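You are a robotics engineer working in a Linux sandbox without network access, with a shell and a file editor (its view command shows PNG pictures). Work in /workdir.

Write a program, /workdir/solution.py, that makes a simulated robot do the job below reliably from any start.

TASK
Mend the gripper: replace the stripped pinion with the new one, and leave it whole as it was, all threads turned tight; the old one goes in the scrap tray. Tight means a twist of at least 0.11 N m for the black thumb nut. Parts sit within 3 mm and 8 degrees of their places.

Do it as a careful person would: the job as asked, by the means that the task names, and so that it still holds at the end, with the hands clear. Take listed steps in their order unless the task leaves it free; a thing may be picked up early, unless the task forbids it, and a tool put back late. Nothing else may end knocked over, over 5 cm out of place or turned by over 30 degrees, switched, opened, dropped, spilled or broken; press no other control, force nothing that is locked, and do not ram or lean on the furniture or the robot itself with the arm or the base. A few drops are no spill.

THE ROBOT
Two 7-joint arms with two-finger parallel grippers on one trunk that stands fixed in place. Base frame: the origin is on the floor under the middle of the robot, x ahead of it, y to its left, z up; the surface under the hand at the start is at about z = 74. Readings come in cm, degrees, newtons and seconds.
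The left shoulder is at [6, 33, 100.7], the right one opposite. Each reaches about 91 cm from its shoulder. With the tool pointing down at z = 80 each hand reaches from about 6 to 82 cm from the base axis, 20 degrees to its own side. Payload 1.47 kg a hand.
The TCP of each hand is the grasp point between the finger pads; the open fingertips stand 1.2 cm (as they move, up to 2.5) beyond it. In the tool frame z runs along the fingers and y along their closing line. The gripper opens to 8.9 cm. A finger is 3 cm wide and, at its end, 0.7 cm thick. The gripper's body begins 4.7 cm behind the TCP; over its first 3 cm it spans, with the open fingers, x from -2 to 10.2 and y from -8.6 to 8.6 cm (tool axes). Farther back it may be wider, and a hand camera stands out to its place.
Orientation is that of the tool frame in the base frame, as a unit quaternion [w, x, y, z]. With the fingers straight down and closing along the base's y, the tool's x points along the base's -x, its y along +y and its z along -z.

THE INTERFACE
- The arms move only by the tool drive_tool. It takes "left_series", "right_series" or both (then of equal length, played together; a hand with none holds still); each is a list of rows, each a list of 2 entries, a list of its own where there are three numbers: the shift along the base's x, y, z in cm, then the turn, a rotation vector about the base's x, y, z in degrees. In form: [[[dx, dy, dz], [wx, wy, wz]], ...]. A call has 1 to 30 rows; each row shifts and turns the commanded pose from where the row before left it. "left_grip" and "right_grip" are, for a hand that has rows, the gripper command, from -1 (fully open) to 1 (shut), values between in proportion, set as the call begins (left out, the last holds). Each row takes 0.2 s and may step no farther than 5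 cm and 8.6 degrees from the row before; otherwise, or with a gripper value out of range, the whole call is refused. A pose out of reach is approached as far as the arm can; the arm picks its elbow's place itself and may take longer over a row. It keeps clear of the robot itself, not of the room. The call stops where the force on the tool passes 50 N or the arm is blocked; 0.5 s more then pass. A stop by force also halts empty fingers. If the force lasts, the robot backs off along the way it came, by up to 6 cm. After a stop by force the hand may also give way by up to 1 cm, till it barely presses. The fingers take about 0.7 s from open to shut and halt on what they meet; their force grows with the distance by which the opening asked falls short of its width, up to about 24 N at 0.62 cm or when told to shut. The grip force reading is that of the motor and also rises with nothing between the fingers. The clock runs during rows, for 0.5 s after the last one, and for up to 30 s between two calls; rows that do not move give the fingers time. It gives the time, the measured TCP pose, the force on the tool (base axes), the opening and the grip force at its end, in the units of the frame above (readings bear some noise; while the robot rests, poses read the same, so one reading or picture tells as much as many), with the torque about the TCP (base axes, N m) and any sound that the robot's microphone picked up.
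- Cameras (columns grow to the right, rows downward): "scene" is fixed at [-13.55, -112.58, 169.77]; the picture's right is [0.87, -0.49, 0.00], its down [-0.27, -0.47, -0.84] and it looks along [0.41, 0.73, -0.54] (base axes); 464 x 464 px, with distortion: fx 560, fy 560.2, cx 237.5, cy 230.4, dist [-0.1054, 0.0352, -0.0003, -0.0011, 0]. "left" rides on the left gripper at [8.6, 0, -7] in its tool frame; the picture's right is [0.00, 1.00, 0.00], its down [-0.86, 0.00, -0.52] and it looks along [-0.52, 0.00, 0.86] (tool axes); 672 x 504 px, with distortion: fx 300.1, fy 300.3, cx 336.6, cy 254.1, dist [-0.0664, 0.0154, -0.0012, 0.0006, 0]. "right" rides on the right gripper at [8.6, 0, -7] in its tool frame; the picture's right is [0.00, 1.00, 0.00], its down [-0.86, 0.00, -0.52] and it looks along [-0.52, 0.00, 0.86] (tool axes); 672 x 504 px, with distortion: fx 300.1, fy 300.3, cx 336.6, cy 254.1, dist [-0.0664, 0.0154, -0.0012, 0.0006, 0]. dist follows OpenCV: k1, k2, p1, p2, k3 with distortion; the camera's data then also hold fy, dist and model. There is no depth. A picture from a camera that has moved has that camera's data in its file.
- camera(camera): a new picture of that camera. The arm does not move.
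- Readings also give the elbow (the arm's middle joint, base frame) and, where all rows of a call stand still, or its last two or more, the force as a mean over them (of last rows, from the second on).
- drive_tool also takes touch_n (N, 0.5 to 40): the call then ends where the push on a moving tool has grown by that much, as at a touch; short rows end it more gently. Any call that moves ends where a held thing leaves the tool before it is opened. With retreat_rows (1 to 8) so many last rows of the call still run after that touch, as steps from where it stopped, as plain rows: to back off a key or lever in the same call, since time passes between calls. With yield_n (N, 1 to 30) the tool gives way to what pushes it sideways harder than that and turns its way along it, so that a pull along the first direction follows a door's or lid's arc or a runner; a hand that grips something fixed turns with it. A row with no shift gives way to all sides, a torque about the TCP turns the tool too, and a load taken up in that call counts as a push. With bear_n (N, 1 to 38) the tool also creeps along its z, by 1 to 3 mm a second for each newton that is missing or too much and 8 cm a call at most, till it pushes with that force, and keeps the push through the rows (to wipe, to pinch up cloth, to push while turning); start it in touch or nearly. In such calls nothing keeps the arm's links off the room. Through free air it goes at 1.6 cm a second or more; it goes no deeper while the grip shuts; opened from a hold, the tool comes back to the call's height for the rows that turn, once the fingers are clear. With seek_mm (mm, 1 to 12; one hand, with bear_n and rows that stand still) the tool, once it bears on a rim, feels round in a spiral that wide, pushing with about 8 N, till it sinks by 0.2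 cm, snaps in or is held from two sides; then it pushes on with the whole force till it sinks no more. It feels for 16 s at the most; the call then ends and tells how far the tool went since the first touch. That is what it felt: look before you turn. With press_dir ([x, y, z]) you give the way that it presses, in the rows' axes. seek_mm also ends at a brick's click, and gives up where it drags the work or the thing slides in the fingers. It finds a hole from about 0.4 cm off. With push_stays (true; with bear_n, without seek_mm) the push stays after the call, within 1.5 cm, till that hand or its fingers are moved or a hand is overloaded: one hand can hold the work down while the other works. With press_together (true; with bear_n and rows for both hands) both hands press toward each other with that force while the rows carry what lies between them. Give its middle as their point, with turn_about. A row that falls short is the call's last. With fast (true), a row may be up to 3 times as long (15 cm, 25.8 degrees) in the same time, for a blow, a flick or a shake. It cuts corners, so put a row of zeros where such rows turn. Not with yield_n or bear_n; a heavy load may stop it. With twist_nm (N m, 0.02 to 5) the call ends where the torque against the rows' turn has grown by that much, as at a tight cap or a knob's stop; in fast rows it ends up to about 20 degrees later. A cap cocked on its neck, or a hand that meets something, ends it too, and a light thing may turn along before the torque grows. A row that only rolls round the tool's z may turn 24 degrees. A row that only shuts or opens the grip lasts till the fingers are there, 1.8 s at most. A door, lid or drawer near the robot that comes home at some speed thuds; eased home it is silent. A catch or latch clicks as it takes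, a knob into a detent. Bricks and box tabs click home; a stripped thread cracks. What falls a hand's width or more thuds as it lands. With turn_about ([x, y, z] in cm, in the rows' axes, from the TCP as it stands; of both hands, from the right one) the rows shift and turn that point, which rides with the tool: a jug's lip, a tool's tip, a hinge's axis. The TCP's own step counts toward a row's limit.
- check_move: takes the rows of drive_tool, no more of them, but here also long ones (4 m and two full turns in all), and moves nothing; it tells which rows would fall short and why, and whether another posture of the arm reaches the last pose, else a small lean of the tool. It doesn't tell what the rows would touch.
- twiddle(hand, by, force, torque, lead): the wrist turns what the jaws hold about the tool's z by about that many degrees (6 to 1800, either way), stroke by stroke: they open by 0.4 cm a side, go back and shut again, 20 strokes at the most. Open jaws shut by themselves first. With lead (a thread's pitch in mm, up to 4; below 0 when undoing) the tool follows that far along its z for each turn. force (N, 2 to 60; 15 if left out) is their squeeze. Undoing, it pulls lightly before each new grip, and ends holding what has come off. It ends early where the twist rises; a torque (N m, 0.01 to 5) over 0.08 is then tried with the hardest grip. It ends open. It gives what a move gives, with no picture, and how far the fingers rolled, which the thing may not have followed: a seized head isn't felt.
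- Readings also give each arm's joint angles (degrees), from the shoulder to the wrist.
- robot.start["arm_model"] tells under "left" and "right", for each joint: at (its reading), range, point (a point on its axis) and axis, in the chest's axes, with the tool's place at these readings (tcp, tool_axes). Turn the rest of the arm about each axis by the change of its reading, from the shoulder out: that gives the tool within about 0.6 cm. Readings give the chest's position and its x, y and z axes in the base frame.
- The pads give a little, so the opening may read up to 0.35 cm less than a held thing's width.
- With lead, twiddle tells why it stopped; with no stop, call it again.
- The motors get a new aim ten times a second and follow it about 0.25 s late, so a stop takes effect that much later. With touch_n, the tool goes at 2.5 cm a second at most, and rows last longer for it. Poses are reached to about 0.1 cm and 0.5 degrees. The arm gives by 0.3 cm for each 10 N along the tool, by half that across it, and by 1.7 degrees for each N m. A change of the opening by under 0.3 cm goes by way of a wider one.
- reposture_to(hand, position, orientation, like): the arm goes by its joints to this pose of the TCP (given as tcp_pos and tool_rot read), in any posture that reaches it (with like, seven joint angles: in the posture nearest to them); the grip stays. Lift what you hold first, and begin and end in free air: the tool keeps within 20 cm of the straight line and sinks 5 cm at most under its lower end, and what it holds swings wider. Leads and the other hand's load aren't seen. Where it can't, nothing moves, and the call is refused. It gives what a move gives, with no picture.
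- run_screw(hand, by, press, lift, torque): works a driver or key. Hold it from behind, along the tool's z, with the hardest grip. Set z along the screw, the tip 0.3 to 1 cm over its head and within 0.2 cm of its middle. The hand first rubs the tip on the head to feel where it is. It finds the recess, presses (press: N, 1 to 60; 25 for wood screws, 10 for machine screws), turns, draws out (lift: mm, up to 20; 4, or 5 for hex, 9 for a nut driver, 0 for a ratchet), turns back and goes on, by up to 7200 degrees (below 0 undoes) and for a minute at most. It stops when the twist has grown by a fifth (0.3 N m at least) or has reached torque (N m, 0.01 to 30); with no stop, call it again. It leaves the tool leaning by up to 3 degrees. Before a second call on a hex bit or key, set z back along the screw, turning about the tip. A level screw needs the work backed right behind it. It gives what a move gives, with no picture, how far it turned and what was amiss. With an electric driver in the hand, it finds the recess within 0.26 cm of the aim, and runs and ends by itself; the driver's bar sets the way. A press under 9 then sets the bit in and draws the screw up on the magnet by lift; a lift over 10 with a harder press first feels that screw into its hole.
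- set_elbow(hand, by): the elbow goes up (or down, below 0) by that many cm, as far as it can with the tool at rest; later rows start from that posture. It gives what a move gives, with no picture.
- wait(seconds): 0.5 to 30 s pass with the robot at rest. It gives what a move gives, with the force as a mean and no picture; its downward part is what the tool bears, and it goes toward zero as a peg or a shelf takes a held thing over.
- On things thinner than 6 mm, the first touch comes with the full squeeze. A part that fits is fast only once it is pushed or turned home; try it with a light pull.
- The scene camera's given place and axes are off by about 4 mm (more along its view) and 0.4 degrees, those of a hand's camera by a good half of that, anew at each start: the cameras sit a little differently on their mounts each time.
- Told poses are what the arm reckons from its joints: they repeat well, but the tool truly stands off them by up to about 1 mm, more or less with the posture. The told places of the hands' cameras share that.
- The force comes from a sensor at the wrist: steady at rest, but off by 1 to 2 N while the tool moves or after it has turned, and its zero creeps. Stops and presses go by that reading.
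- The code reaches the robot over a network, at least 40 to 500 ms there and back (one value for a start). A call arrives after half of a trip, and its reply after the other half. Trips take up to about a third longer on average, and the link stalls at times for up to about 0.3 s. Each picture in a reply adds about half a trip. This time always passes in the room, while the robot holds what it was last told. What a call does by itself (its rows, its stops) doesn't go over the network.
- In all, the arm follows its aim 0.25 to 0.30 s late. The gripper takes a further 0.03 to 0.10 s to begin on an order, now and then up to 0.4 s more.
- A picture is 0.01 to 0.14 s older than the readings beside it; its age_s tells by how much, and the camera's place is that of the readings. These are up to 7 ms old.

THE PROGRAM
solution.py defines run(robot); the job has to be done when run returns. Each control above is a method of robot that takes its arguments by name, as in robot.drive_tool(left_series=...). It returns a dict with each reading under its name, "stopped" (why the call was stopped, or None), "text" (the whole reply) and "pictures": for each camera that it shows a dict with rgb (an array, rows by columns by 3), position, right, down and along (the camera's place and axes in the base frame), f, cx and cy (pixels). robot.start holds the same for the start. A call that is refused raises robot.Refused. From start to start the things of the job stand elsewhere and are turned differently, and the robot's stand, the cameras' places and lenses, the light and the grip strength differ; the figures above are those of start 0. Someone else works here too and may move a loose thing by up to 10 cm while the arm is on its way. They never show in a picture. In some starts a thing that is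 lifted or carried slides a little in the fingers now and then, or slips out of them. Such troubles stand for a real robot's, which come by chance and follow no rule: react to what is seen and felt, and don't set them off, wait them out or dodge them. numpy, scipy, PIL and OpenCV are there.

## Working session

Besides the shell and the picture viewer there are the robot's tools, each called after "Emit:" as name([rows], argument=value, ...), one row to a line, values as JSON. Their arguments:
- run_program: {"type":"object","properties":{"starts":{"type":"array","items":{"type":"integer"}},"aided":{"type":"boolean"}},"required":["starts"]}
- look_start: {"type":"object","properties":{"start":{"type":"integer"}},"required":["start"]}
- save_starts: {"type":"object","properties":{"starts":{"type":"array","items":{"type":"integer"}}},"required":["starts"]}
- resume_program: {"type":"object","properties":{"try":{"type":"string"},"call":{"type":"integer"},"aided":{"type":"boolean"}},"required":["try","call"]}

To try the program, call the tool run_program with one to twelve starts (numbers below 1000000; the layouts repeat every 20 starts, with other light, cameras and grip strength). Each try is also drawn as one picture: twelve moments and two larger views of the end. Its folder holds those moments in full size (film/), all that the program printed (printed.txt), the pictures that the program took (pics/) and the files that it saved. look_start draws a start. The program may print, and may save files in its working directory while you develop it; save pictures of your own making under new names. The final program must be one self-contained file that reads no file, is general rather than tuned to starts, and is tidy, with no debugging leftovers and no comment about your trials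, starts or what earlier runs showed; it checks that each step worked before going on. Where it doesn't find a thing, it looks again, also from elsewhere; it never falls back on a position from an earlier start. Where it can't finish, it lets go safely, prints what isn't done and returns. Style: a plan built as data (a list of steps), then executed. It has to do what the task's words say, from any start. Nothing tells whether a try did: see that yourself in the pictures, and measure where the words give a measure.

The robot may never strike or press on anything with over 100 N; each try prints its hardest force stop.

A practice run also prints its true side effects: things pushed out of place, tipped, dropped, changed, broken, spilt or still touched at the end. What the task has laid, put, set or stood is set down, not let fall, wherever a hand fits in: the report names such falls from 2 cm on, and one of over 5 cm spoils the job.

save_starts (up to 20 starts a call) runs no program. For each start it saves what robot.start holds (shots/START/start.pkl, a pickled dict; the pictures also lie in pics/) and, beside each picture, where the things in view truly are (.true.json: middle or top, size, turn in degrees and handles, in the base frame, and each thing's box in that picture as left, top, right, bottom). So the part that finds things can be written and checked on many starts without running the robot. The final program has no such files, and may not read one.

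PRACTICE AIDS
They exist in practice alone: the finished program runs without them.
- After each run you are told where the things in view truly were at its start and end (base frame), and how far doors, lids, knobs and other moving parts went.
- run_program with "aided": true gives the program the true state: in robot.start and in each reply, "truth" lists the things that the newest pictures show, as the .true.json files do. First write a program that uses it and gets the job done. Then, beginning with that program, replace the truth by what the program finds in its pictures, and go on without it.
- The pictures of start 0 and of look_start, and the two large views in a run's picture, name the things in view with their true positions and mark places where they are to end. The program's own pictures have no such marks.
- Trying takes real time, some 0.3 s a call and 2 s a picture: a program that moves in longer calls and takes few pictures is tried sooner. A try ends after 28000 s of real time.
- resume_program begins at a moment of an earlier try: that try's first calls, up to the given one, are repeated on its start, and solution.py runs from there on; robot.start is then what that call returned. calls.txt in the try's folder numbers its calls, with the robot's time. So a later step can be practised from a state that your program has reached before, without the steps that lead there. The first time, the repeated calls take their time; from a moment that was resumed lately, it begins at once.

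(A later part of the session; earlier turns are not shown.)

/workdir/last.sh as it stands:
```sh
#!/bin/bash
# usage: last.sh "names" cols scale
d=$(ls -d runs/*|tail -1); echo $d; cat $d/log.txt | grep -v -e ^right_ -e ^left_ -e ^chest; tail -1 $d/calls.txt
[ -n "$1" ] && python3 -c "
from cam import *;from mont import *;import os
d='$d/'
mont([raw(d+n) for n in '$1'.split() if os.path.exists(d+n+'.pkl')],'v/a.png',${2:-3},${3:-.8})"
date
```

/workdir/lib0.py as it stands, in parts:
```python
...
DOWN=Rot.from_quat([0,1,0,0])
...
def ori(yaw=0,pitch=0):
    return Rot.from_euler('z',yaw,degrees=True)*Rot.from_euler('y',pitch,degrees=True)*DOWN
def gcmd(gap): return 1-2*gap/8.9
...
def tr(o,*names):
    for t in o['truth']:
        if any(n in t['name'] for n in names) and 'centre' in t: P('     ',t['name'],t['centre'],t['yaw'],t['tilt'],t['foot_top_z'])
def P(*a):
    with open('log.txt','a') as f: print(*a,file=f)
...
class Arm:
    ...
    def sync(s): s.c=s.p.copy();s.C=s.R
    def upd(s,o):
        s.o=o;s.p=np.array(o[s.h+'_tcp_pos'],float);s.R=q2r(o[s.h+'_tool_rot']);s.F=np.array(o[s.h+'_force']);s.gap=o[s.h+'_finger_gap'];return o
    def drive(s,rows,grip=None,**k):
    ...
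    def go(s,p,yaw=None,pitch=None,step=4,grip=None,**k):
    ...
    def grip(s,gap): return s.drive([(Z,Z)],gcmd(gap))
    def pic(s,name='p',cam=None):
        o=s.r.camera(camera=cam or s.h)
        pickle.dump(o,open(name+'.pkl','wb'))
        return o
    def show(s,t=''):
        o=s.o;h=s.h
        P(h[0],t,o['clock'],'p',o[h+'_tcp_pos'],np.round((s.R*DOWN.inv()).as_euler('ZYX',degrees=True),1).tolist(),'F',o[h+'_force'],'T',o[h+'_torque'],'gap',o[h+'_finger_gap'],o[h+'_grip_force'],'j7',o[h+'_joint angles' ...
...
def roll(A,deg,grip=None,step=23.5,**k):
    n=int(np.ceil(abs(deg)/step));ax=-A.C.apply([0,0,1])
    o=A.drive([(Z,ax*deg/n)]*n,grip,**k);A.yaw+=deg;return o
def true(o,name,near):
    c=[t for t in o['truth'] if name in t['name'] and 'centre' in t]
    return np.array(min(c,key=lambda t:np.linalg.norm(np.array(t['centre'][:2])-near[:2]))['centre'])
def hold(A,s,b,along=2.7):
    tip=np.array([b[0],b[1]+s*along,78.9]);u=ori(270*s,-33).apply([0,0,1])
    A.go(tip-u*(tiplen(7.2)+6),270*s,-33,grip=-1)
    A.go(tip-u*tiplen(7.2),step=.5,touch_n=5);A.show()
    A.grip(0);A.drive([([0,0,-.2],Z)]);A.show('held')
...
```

```bash
cd /workdir && ./last.sh "a9 b0 b1 b2 b3 b4 b5 b6 b7" 3 .85 | cut -c1-200
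```

```text
runs/010_start8
r tray 433.1 p [46.53, -14.49, 78.92] [89.8, 0.0, 0.2] F [0.1, 0.2, 0.3] T [-0.01, 0.02, 0.0] gap 1.48 28.0 j7 111.8 stopped in row 7 (right hand): the force on the tool changed by as much as was aske
r  439.7 p [36.07, -18.96, 77.86] [89.7, 0.0, 0.2] F [0.2, 0.3, 0.0] T [-0.04, 0.04, 0.0] gap 1.52 27.6 j7 115.8 
r  444.8 p [37.99, -24.05, 77.55] [89.7, 0.0, 0.2] F [0.0, -0.1, 0.1] T [0.01, 0.0, 0.0] gap 1.52 27.5 j7 106.5 stopped in row 9 (right hand): the force on the tool changed by as much as was asked; th
      new pinion [49.2, 17.8, 76.0] 174.0 0 [74.8, 77.2]
      white toothed rack [46.3, 6.8, 80.2] -92.0 0 [79.0, 81.4]
      white toothed rack [50.1, 8.8, 80.2] 89.0 0 [79.0, 81.4]
      teal gripper body [48.2, 7.8, 77.8] -91.0 0 [74.8, 80.9]
l  452.0 p [49.16, 17.8, 78.57] [-90.1, -0.2, -0.1] F [-0.3, -0.8, 0.4] T [0.12, -0.03, 0.0] gap 2.96 0.0 j7 109.6 
l  453.2 p [49.15, 17.8, 78.57] [-90.1, -0.2, -0.1] F [0.1, -0.5, 0.6] T [0.08, -0.03, 0.0] gap 1.52 27.9 j7 109.7 
      new pinion [49.1, 17.8, 84.4] 173.0 0 [83.2, 85.6]
      white toothed rack [46.3, 6.8, 80.2] -92.0 0 [79.0, 81.4]
      white toothed rack [50.1, 8.8, 80.2] 89.0 0 [79.0, 81.4]
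      teal gripper body [48.2, 7.8, 77.8] -91.0 0 [74.8, 80.9]
l  454.4 p [49.12, 17.83, 86.93] [-90.1, -0.2, -0.2] F [-0.2, -0.6, -0.4] T [0.08, -0.02, -0.01] gap 1.52 28.3 j7 109.2 
l  456.7 p [48.19, 7.9, 84.99] [-90.1, -0.2, -0.1] F [0.1, -0.7, -0.3] T [0.11, 0.0, 0.0] gap 1.52 27.9 j7 121.9 
l fine 457.5 p [48.19, 7.82, 84.94] [-90.1, -0.2, -0.1] F [-0.3, -0.5, -0.2] T [0.09, -0.05, 0.0] gap 1.52 28.0 j7 122.0 
      new pinion [48.2, 7.8, 82.4] 173.0 0 [81.2, 83.6]
      white toothed rack [46.3, 6.8, 80.2] -92.0 0 [79.0, 81.4]
      white toothed rack [50.1, 8.8, 80.2] 89.0 0 [79.0, 81.4]
      teal gripper body [48.2, 7.8, 77.8] -91.0 0 [74.8, 80.9]
l in[0.25, 0, 0] 461.0 p [48.45, 7.9, 83.99] [-90.1, -0.2, -0.1] F [0.2, -0.1, 0.1] T [-0.01, -0.01, 0.01] gap 1.52 27.8 j7 121.9 stopped in row 10 (left hand): the force on the tool changed by as muc
      new pinion [48.4, 7.9, 81.4] 173.0 0 [80.2, 82.6]
      white toothed rack [46.3, 6.8, 80.2] -92.0 0 [79.0, 81.4]
      white toothed rack [50.1, 8.8, 80.2] 89.0 0 [79.0, 81.4]
      teal gripper body [48.2, 7.8, 77.8] -91.0 0 [74.8, 80.9]
l in[0, 0.15, 0] 464.9 p [48.21, 7.94, 83.91] [-90.1, -0.2, -0.1] F [-0.1, -0.8, 0.2] T [-0.03, -0.02, 0.01] gap 1.52 27.7 j7 121.9 stopped in row 12 (left hand): the force on the tool changed by as m
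      new pinion [48.2, 7.9, 81.3] 173.0 0 [80.1, 82.5]
      white toothed rack [46.3, 6.8, 80.2] -92.0 0 [79.0, 81.4]
      white toothed rack [50.1, 8.8, 80.2] 89.0 0 [79.0, 81.4]
      teal gripper body [48.2, 7.8, 77.8] -91.0 0 [74.8, 80.9]
l in[0, 0, 0] 468.9 p [48.19, 7.87, 83.83] [-90.0, -0.2, -0.1] F [0.1, -0.2, -0.5] T [0.03, 0.02, 0.0] gap 1.52 27.6 j7 122.1 stopped in row 13 (left hand): the force on the tool changed by as much as
      new pinion [48.2, 7.8, 81.2] 173.0 0 [80.0, 82.4]
      white toothed rack [46.2, 6.8, 80.2] -92.0 0 [79.0, 81.4]
      white toothed rack [50.1, 8.8, 80.2] 89.0 0 [79.0, 81.4]
      teal gripper body [48.2, 7.8, 77.8] -91.0 0 [74.8, 80.9]
l roll 470.1 p [48.17, 7.84, 83.78] [-95.8, -0.2, -0.1] F [0.2, 0.0, -0.4] T [-0.01, 0.04, 0.0] gap 1.52 28.0 j7 116.5 
l down 471.4 p [48.21, 7.84, 83.56] [-95.8, -0.2, -0.1] F [0.0, -0.1, 0.0] T [0.03, -0.01, 0.0] gap 1.52 27.4 j7 116.6 stopped in row 4 (left hand): the force on the tool changed by as much as was ask
      new pinion [48.2, 7.8, 81.0] 167.0 0 [79.8, 82.2]
      white toothed rack [46.2, 6.8, 80.2] -92.0 0 [79.0, 81.4]
      white toothed rack [50.1, 8.8, 80.2] 89.0 0 [79.0, 81.4]
      teal gripper body [48.2, 7.8, 77.8] -91.0 0 [74.8, 80.9]
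l roll 472.3 p [48.21, 7.86, 83.55] [-101.8, -0.2, -0.1] F [0.2, -0.9, -0.1] T [0.02, 0.03, 0.0] gap 1.52 28.3 j7 110.8 
l down 473.4 p [48.21, 7.86, 83.55] [-101.8, -0.2, -0.1] F [-0.1, -0.1, 0.3] T [-0.02, -0.03, 0.0] gap 1.52 28.1 j7 110.9 stopped in row 3 (left hand): the force on the tool changed by as much as was 
      new pinion [48.2, 7.8, 81.0] 161.0 0 [79.8, 82.2]
      white toothed rack [46.2, 6.8, 80.2] -92.0 0 [79.0, 81.4]
      white toothed rack [50.1, 8.8, 80.2] 89.0 0 [79.0, 81.4]
      teal gripper body [48.2, 7.8, 77.8] -91.0 0 [74.8, 80.9]
l roll 474.2 p [48.2, 7.84, 83.56] [-95.8, -0.2, -0.2] F [-0.1, 0.3, 0.3] T [0.01, -0.01, 0.0] gap 1.52 28.1 j7 116.6 
l down 475.3 p [48.21, 7.83, 83.56] [-95.8, -0.2, -0.2] F [0.2, -0.2, 0.0] T [0.03, 0.0, 0.0] gap 1.52 27.6 j7 116.6 stopped in row 3 (left hand): the force on the tool changed by as much as was asked
      new pinion [48.2, 7.8, 81.0] 167.0 0 [79.8, 82.2]
      white toothed rack [46.3, 6.7, 80.2] -91.0 0 [79.0, 81.4]
      white toothed rack [50.1, 8.8, 80.2] 89.0 0 [79.0, 81.4]
      teal gripper body [48.2, 7.8, 77.8] -91.0 0 [74.8, 80.9]
l roll 476.1 p [48.2, 7.87, 83.55] [-89.7, -0.2, -0.2] F [-0.3, -0.5, 0.4] T [-0.01, 0.0, 0.0] gap 1.52 27.7 j7 122.4 
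l down 477.2 p [48.2, 7.87, 83.55] [-89.8, -0.2, -0.2] F [-0.2, -0.1, 0.4] T [-0.04, -0.03, 0.01] gap 1.52 27.8 j7 122.3 stopped in row 3 (left hand): the force on the tool changed by as much as was a
      new pinion [48.2, 7.8, 81.0] 173.0 0 [79.8, 82.2]
      white toothed rack [46.3, 6.8, 80.2] -91.0 0 [79.0, 81.4]
      white toothed rack [50.1, 8.8, 80.2] 89.0 0 [79.0, 81.4]
      teal gripper body [48.2, 7.8, 77.8] -91.0 0 [74.8, 80.9]
l roll 478.0 p [48.19, 7.85, 83.54] [-84.1, -0.2, -0.2] F [-0.3, -0.1, 0.1] T [-0.02, -0.05, 0.0] gap 1.52 28.3 j7 127.8 
l down 480.2 p [48.2, 7.83, 82.76] [-84.1, -0.2, -0.2] F [0.1, 0.1, -0.5] T [-0.01, 0.02, 0.0] gap 1.52 28.1 j7 127.9 
      new pinion [48.2, 7.8, 80.2] 179.0 0 [79.0, 81.4]
      white toothed rack [46.2, 6.8, 80.2] -91.0 0 [79.0, 81.4]
      white toothed rack [50.1, 8.8, 80.2] 89.0 0 [79.0, 81.4]
      teal gripper body [48.2, 7.8, 77.8] -91.0 0 [74.8, 80.9]
l roll 481.0 p [48.22, 7.85, 82.76] [-77.9, -0.1, -0.2] F [0.3, -0.1, -0.4] T [0.0, 0.05, 0.0] gap 1.52 28.3 j7 133.8 
l down 482.1 p [48.22, 7.83, 82.76] [-78.0, -0.1, -0.2] F [0.1, -0.2, 0.1] T [0.02, -0.01, 0.01] gap 1.52 27.9 j7 133.8 stopped in row 3 (left hand): the force on the tool changed by as much as was as
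      new pinion [48.2, 7.8, 80.2] -175.0 0 [79.0, 81.4]
      white toothed rack [46.2, 6.8, 80.2] -91.0 0 [79.0, 81.4]
      white toothed rack [50.1, 8.9, 80.2] 89.0 0 [79.0, 81.4]
      teal gripper body [48.2, 7.8, 77.8] -91.0 0 [74.8, 80.9]
      new pinion [48.2, 7.8, 80.2] -175.0 0 [79.0, 81.4]
      white toothed rack [46.2, 6.8, 80.2] -91.0 0 [79.0, 81.4]
      white toothed rack [50.1, 8.9, 80.2] 89.0 0 [79.0, 81.4]
      teal gripper body [48.2, 7.8, 77.8] -91.0 0 [74.8, 80.9]
      new pinion [48.2, 7.8, 80.2] -175.0 0 [79.0, 81.4]
      white toothed rack [46.2, 6.8, 80.2] -91.0 0 [79.0, 81.4]
      white toothed rack [50.1, 8.9, 80.2] 89.0 0 [79.0, 81.4]
      teal gripper body [48.2, 7.8, 77.8] -91.0 0 [74.8, 80.9]
r  496.4 p [33.85, -14.3, 77.88] [179.9, 0.0, 0.0] F [-0.6, -1.0, 3.5] T [0.19, 0.02, 0.06] gap 4.02 27.8 j7 35.0 
      new pinion [48.2, 7.8, 80.2] -175.0 0 [79.0, 81.4]
      grey gear cover [48.0, 7.6, 85.2] -90.0 0 [84.4, 85.9]
      white toothed rack [46.2, 6.8, 80.2] -91.0 0 [79.0, 81.4]
      white toothed rack [50.1, 8.9, 80.2] 89.0 0 [79.0, 81.4]
      teal gripper body [48.2, 7.8, 77.8] -91.0 0 [74.8, 80.9]
r fine 501.4 p [48.11, 7.99, 84.99] [179.9, 0.0, 0.2] F [0.2, 0.0, -0.3] T [-0.01, 0.04, 0.0] gap 4.02 27.4 j7 40.4 
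r fine 502.3 p [48.12, 7.99, 85.02] [179.9, 0.1, 0.2] F [0.2, 0.2, -0.3] T [-0.04, 0.04, 0.0] gap 4.02 27.6 j7 40.4 
r cover 504.6 p [48.18, 7.93, 84.43] [179.9, 0.0, 0.2] F [0.5, -0.2, 0.6] T [0.06, 0.05, 0.0] gap 4.02 28.1 j7 40.2 stopped in row 8 (right hand): the force on the tool changed by as much as was asked
      new pinion [48.2, 7.8, 80.2] -175.0 0 [79.0, 81.4]
      grey gear cover [48.3, 7.8, 82.1] -90.0 0 [81.4, 82.9]
      white toothed rack [46.2, 6.8, 80.2] -91.0 0 [79.0, 81.4]
      white toothed rack [50.1, 8.9, 80.2] 89.0 0 [79.0, 81.4]
      teal gripper body [48.2, 7.8, 77.8] -91.0 0 [74.8, 80.9]
r cover 506.2 p [48.18, 7.94, 84.43] [179.9, 0.0, 0.2] F [0.0, 0.2, 0.5] T [-0.01, -0.02, 0.0] gap 4.02 28.2 j7 40.3 stopped in row 4 (right hand): the force on the tool changed by as much as was aske
      new pinion [48.2, 7.8, 80.2] -175.0 0 [79.0, 81.4]
      grey gear cover [48.3, 7.8, 82.1] -90.0 0 [81.4, 82.9]
      white toothed rack [46.2, 6.8, 80.2] -91.0 0 [79.0, 81.4]
      white toothed rack [50.1, 8.9, 80.2] 89.0 0 [79.0, 81.4]
      teal gripper body [48.2, 7.8, 77.8] -91.0 0 [74.8, 80.9]
      new pinion [48.2, 7.8, 80.2] -175.0 0 [79.0, 81.4]
      grey gear cover [48.4, 7.9, 81.9] -91.0 17 [80.1, 83.7]
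      white toothed rack [46.2, 6.8, 80.2] -91.0 0 [79.0, 81.4]
      white toothed rack [50.1, 8.9, 80.2] 89.0 0 [79.0, 81.4]
      teal gripper body [48.2, 7.8, 77.8] -91.0 0 [74.8, 80.9]
386 508.2 s camera
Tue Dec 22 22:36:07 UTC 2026
```

View /workdir/v/a.png

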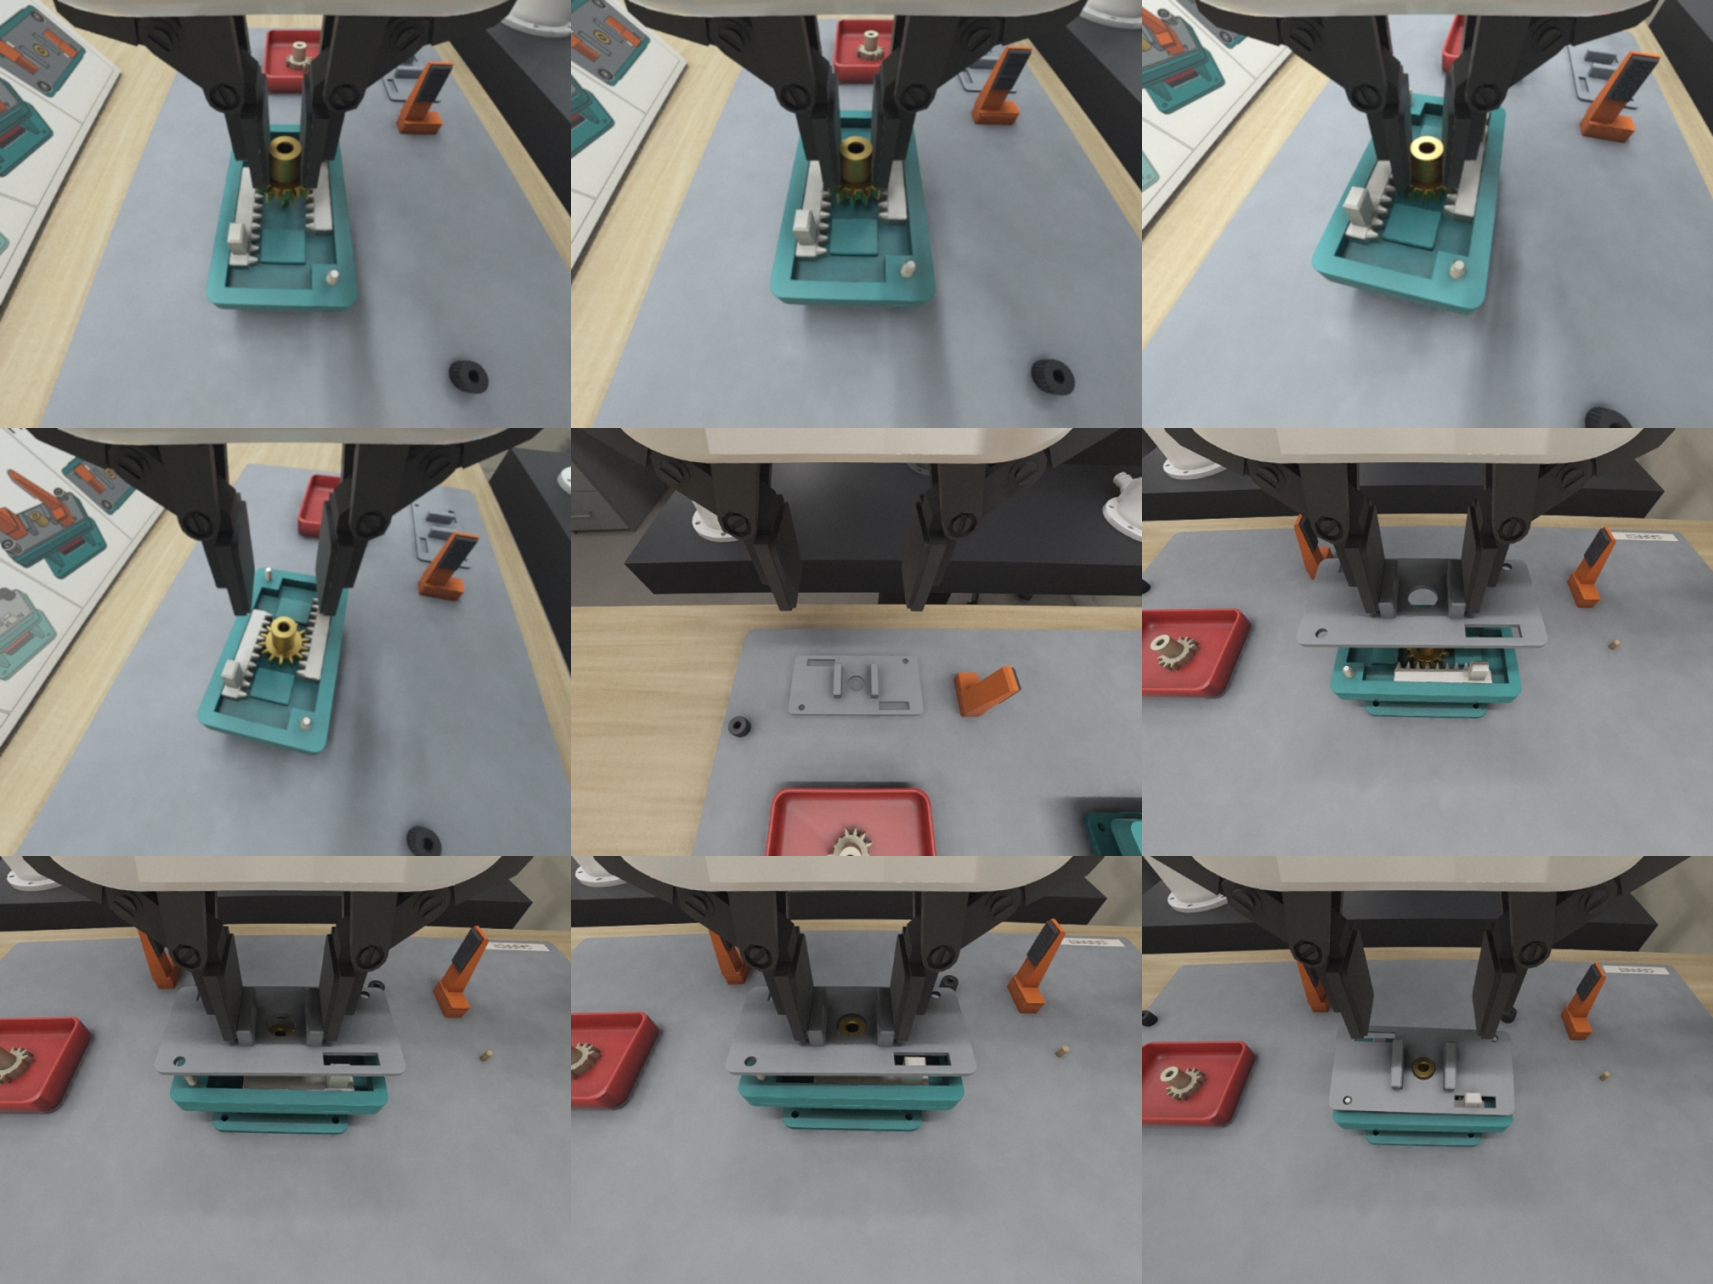

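```bash
cd /workdir
cat >> lib0.py <<'E'
def fine(A,p,n=2):
    for k in range(n):
        e=np.array(p)-A.p
        if np.linalg.norm(e[:2])<.04:break
        A.drive([([e[0],e[1],0],Z)]);A.show('fine')
def wig(A,r,press=3,yaw=0,n=8):
    a=np.arange(n+1)*2*np.pi/n
    pts=np.vstack([Z,np.c_[r*np.cos(a),r*np.sin(a),0*a],Z]);ys=np.r_[0,yaw*np.sin(2*a),0]
    c=A.c.copy();C=A.C
    o=A.drive([(d,[0,0,w]) for d,w in zip(np.diff(pts,axis=0),np.diff(ys))],bear_n=press)
    A.c[:2]=c[:2];A.C=C;A.show(f'wig{r}');return o
E
cat lib0.py > solution.py && cat >> solution.py <<'E'
def run(robot):
    L=Arm(robot,'left');R=Arm(robot,'right')
    R.go([48.15,7.8,87],step=1);R.go([46.5,-14.5,87]);R.go([46.5,-14.5,79.5]);R.go([46.5,-14.5,78],step=.1,touch_n=2);R.show('tray')
    R.grip(3);R.go([46.5,-14.5,84])
    R.go([36.1,-18.9,84]);R.go([36.1,-18.9,77.85],step=1);R.grip(0);R.go([36.1,-18.9,81]);R.go([38,-24,81]);R.go([38,-24,78.2]);R.go([38,-24,77],step=.1,touch_n=2);R.grip(3)
    R.go([38,-24,92]);R.go([34,-18,92])
    L.go([49.2,17.8,86],270,grip=gcmd(3));o=L.pic('a5')
    n=true(o,'new pinion',[49,17]);b=true(o,'body',[48,8])
    L.go([n[0],n[1],78.6],step=1);L.grip(0)
    L.go([n[0],n[1],87]);o=L.pic('a8')
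    n=true(o,'new pinion',[49,17]);b=true(o,'body',[48,8]);off=L.p-n
    t=np.array([b[0]+off[0],b[1]+off[1],0])
    L.go(t+[0,0,87]);L.go(t+[0,0,85.0]);L.show()
    for d in [(0,.04)]*4+[(0,-.04)]*8+[(0,.04)]*4+[(.04,0)]*4+[(-.04,0)]*6+[(.04,0)]*2:
        L.drive([([*d,0],Z)]);P(np.round(L.c,2),L.p,L.o['left_joint angles'])
    tr(L.pic('a9'),'new pinion','body','rack')
    L.go(t+[0,0,82.3],step=.1,touch_n=2);L.show('in')
    for r in (.06,.1,.1):
        tr(wig(L,r,3,7),'new pinion','body','rack')
        if L.p[2]<82.9:break
    P(L.o['text'])
    L.drive([(Z,Z)]);L.show('after')
    L.grip(3);L.go(L.c+[0,0,4]);tr(L.pic('b2'),'new pinion','body','rack')
    L.go([48,30,95])
    R.go([33.9,-14.2,90],-180,grip=gcmd(5.2));R.pic('b3');R.go([33.9,-14.2,77.85],step=1,touch_n=4);R.grip(0);R.show();R.go([33.9,-14.2,87.5]);R.go([48,7.8,87.5]);o=R.pic('b4')
    n=true(o,'cover',[49,17]);b=true(o,'body',[48,8]);off=R.p-n;tr(o,'new pinion','body','rack','cover')
    t=np.array([b[0]+off[0],b[1]+off[1],0])
    R.go(t+[0,0,85],-180.7);R.pic('b5');R.go(t+[0,0,82.3],step=.1,touch_n=2);R.show('cover')
    for r in (.06,.1,.14,.18,.1,.1):
        tr(wig(R,r,3,.7),'cover','body','rack')
        if R.p[2]<83.05:break
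    else:
        R.drive([(Z,Z)]*3,bear_n=8,seek_mm=4);R.show('seek');P(R.o['text']);tr(R.o,'cover','body','rack')
    R.pic('b6')
    if R.p[2]>83.05:return
    R.grip(5.2);R.go(R.c+[0,0,4]);o=R.pic('b7');tr(o,'new pinion','body','rack','cover');b=true(o,'body',[48,8])
    R.go([48,-5,90],-270);hold(R,-1,b)
    L.go([37.9,16.9,90],270);L.pic('c0');L.go([37.9,16.9,77.6],step=1,touch_n=4);L.grip(0);L.show();L.go([37.9,16.9,86]);L.go([45.8,12.6,86]);o=L.pic('c1');tr(o,'nut','body')
    n=true(o,'nut',[45,12]);b=true(o,'body',[48,8]);off=L.p-n
    t=np.array([b[0]-2.3+off[0],b[1]+4.8+off[1],0])
    L.go(t+[0,0,84.2],315);L.pic('c2');L.go(t+[0,0,83],step=.1,touch_n=3);L.show('nut');tr(L.o,'nut','body')
    for k in range(18):
        c=L.c.copy();C=L.C
        if k<2:
            roll(L,-135,bear_n=3);L.c[:2]=c[:2];L.C=ori(180)
        else: roll(L,-135,twist_nm=.08)
        L.show(f'roll{k}')
        if k%4==1:tr(L.o,'nut')
        if L.o['stopped']:
            L.yaw=(L.R*DOWN.inv()).as_euler('ZYX',degrees=True)[0]%360;break
        L.drive([([0,0,-.03],Z)],gcmd(2.4));roll(L,135);L.grip(1.3)
    tr(L.pic('c3'),'nut','body');L.grip(2.4);L.go(L.c,270);L.show()
    o=L.upd(robot.twiddle(hand='left',by=90,force=15,torque=.16,lead=.8));L.sync();L.show('twiddle');P(o['text'])
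    L.yaw=(L.R*DOWN.inv()).as_euler('ZYX',degrees=True)[0]%360
    tr(L.pic('c4'),'nut','body')
    L.go(L.c,280);L.grip(0);L.show()
    for k in range(8): roll(L,-1.5);L.show('strength')
    roll(L,-30,step=5);L.show('strength')
    L.grip(3);L.go(L.c+[0,0,7]);L.go([39,24,92],270,grip=gcmd(4));o=L.pic('c5');tr(o,'finger')
    L.go([38,24,90]);L.go([38,24,79.4],step=1,touch_n=4);L.grip(0);L.show();L.go([38,24,88]);L.go([48.2,11,88]);o=L.pic('c6');tr(o,'finger','rack','body')
    f=true(o,'finger',[49,11]);k=true(o,'rack',[50,9]);b=true(o,'body',[48,8]);off=L.p-f
    t=np.array([b[0]+1.0+off[0],k[1]+2.1+off[1],0])
    L.go(t+[0,0,86.6]);fine(L,t);L.pic('c7');L.go(t+[0,0,84.5],step=.1,touch_n=3);L.show('finger');tr(L.o,'finger','rack')
    for r in (.06,.1,.14,.18):
        tr(wig(L,r,3,1),'finger','rack')
        if L.p[2]<85.7:break
    for f in (8,15,22):
        L.go(L.c-[0,0,1.2],step=.1,touch_n=f);L.show(f'press{f}');tr(L.o,'finger','rack')
    L.pic('c8');L.drive([([0,0,.15],Z)]);L.show('pull');L.drive([([0,0,-.15],Z)])
    L.grip(4);L.go(L.c+[0,0,6]);tr(L.pic('c9'),'finger','rack','body','nut')
E
```

```text
(no output)
```

Emit:
resume_program(try="007_start8", call=317, aided=true)

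```text
start 8: the program ran to its end; ended at 747 s after 205 calls; force stops 0; side effects: wj grip body is still touched; picture: runs/011_start8/film.png
truly, at the start (base frame, cm): new pinion middle [49.2, 17.8, 76.0], turned 174.0 degrees; grey gear cover middle [48.0, 8.0, 80.6], turned -90.0 degrees; white toothed rack middle [46.1, 6.7, 80.2], turned -90.0 degrees; orange gripper finger middle [47.3, 4.6, 83.7], turned -90.0 degrees; black thumb nut middle [50.3, 3.2, 80.8], turned -90.0 degrees; orange gripper finger middle [48.7, 11.4, 83.7], turned 90.0 degrees; black thumb nut middle [45.7, 12.8, 80.8], turned -90.0 degrees; stripped pinion middle [48.0, 7.9, 80.2], turned -90.0 degrees; scrap tray top [46.5, -14.5, 75.2], turned -90.0 degrees; scrap tray middle [46.5, -14.5, 75.9], turned -90.0 degrees; teal gripper body middle [48.0, 8.0, 77.8], turned -90.0 degrees; grey work mat middle [44.5, 8.0, 74.9], turned -90.0 degrees; gripper leaflet middle [77.5, 6.1, 87.3], turned -87.0 degrees
truly, at the end (base frame, cm): new pinion middle [47.6, 8.0, 80.2], turned 169.0 degrees; grey gear cover middle [47.5, 7.9, 80.6], turned -90.0 degrees; white toothed rack middle [45.6, 7.2, 80.2], turned -89.0 degrees; white toothed rack middle [49.4, 8.7, 80.2], turned 91.0 degrees; orange gripper finger middle [35.1, -3.9, 78.2], turned -90.0 degrees; orange gripper finger middle [48.3, 10.8, 83.7], turned 90.0 degrees; black thumb nut middle [45.2, 12.7, 80.8], turned -96.0 degrees; teal gripper body middle [47.6, 7.9, 77.8], turned -89.0 degrees; grey work mat middle [44.5, 8.0, 74.9], turned -90.0 degrees; scrap tray middle [46.5, -14.5, 75.9], turned -90.0 degrees; gripper leaflet middle [77.5, 6.1, 87.3], turned -87.0 degrees
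```

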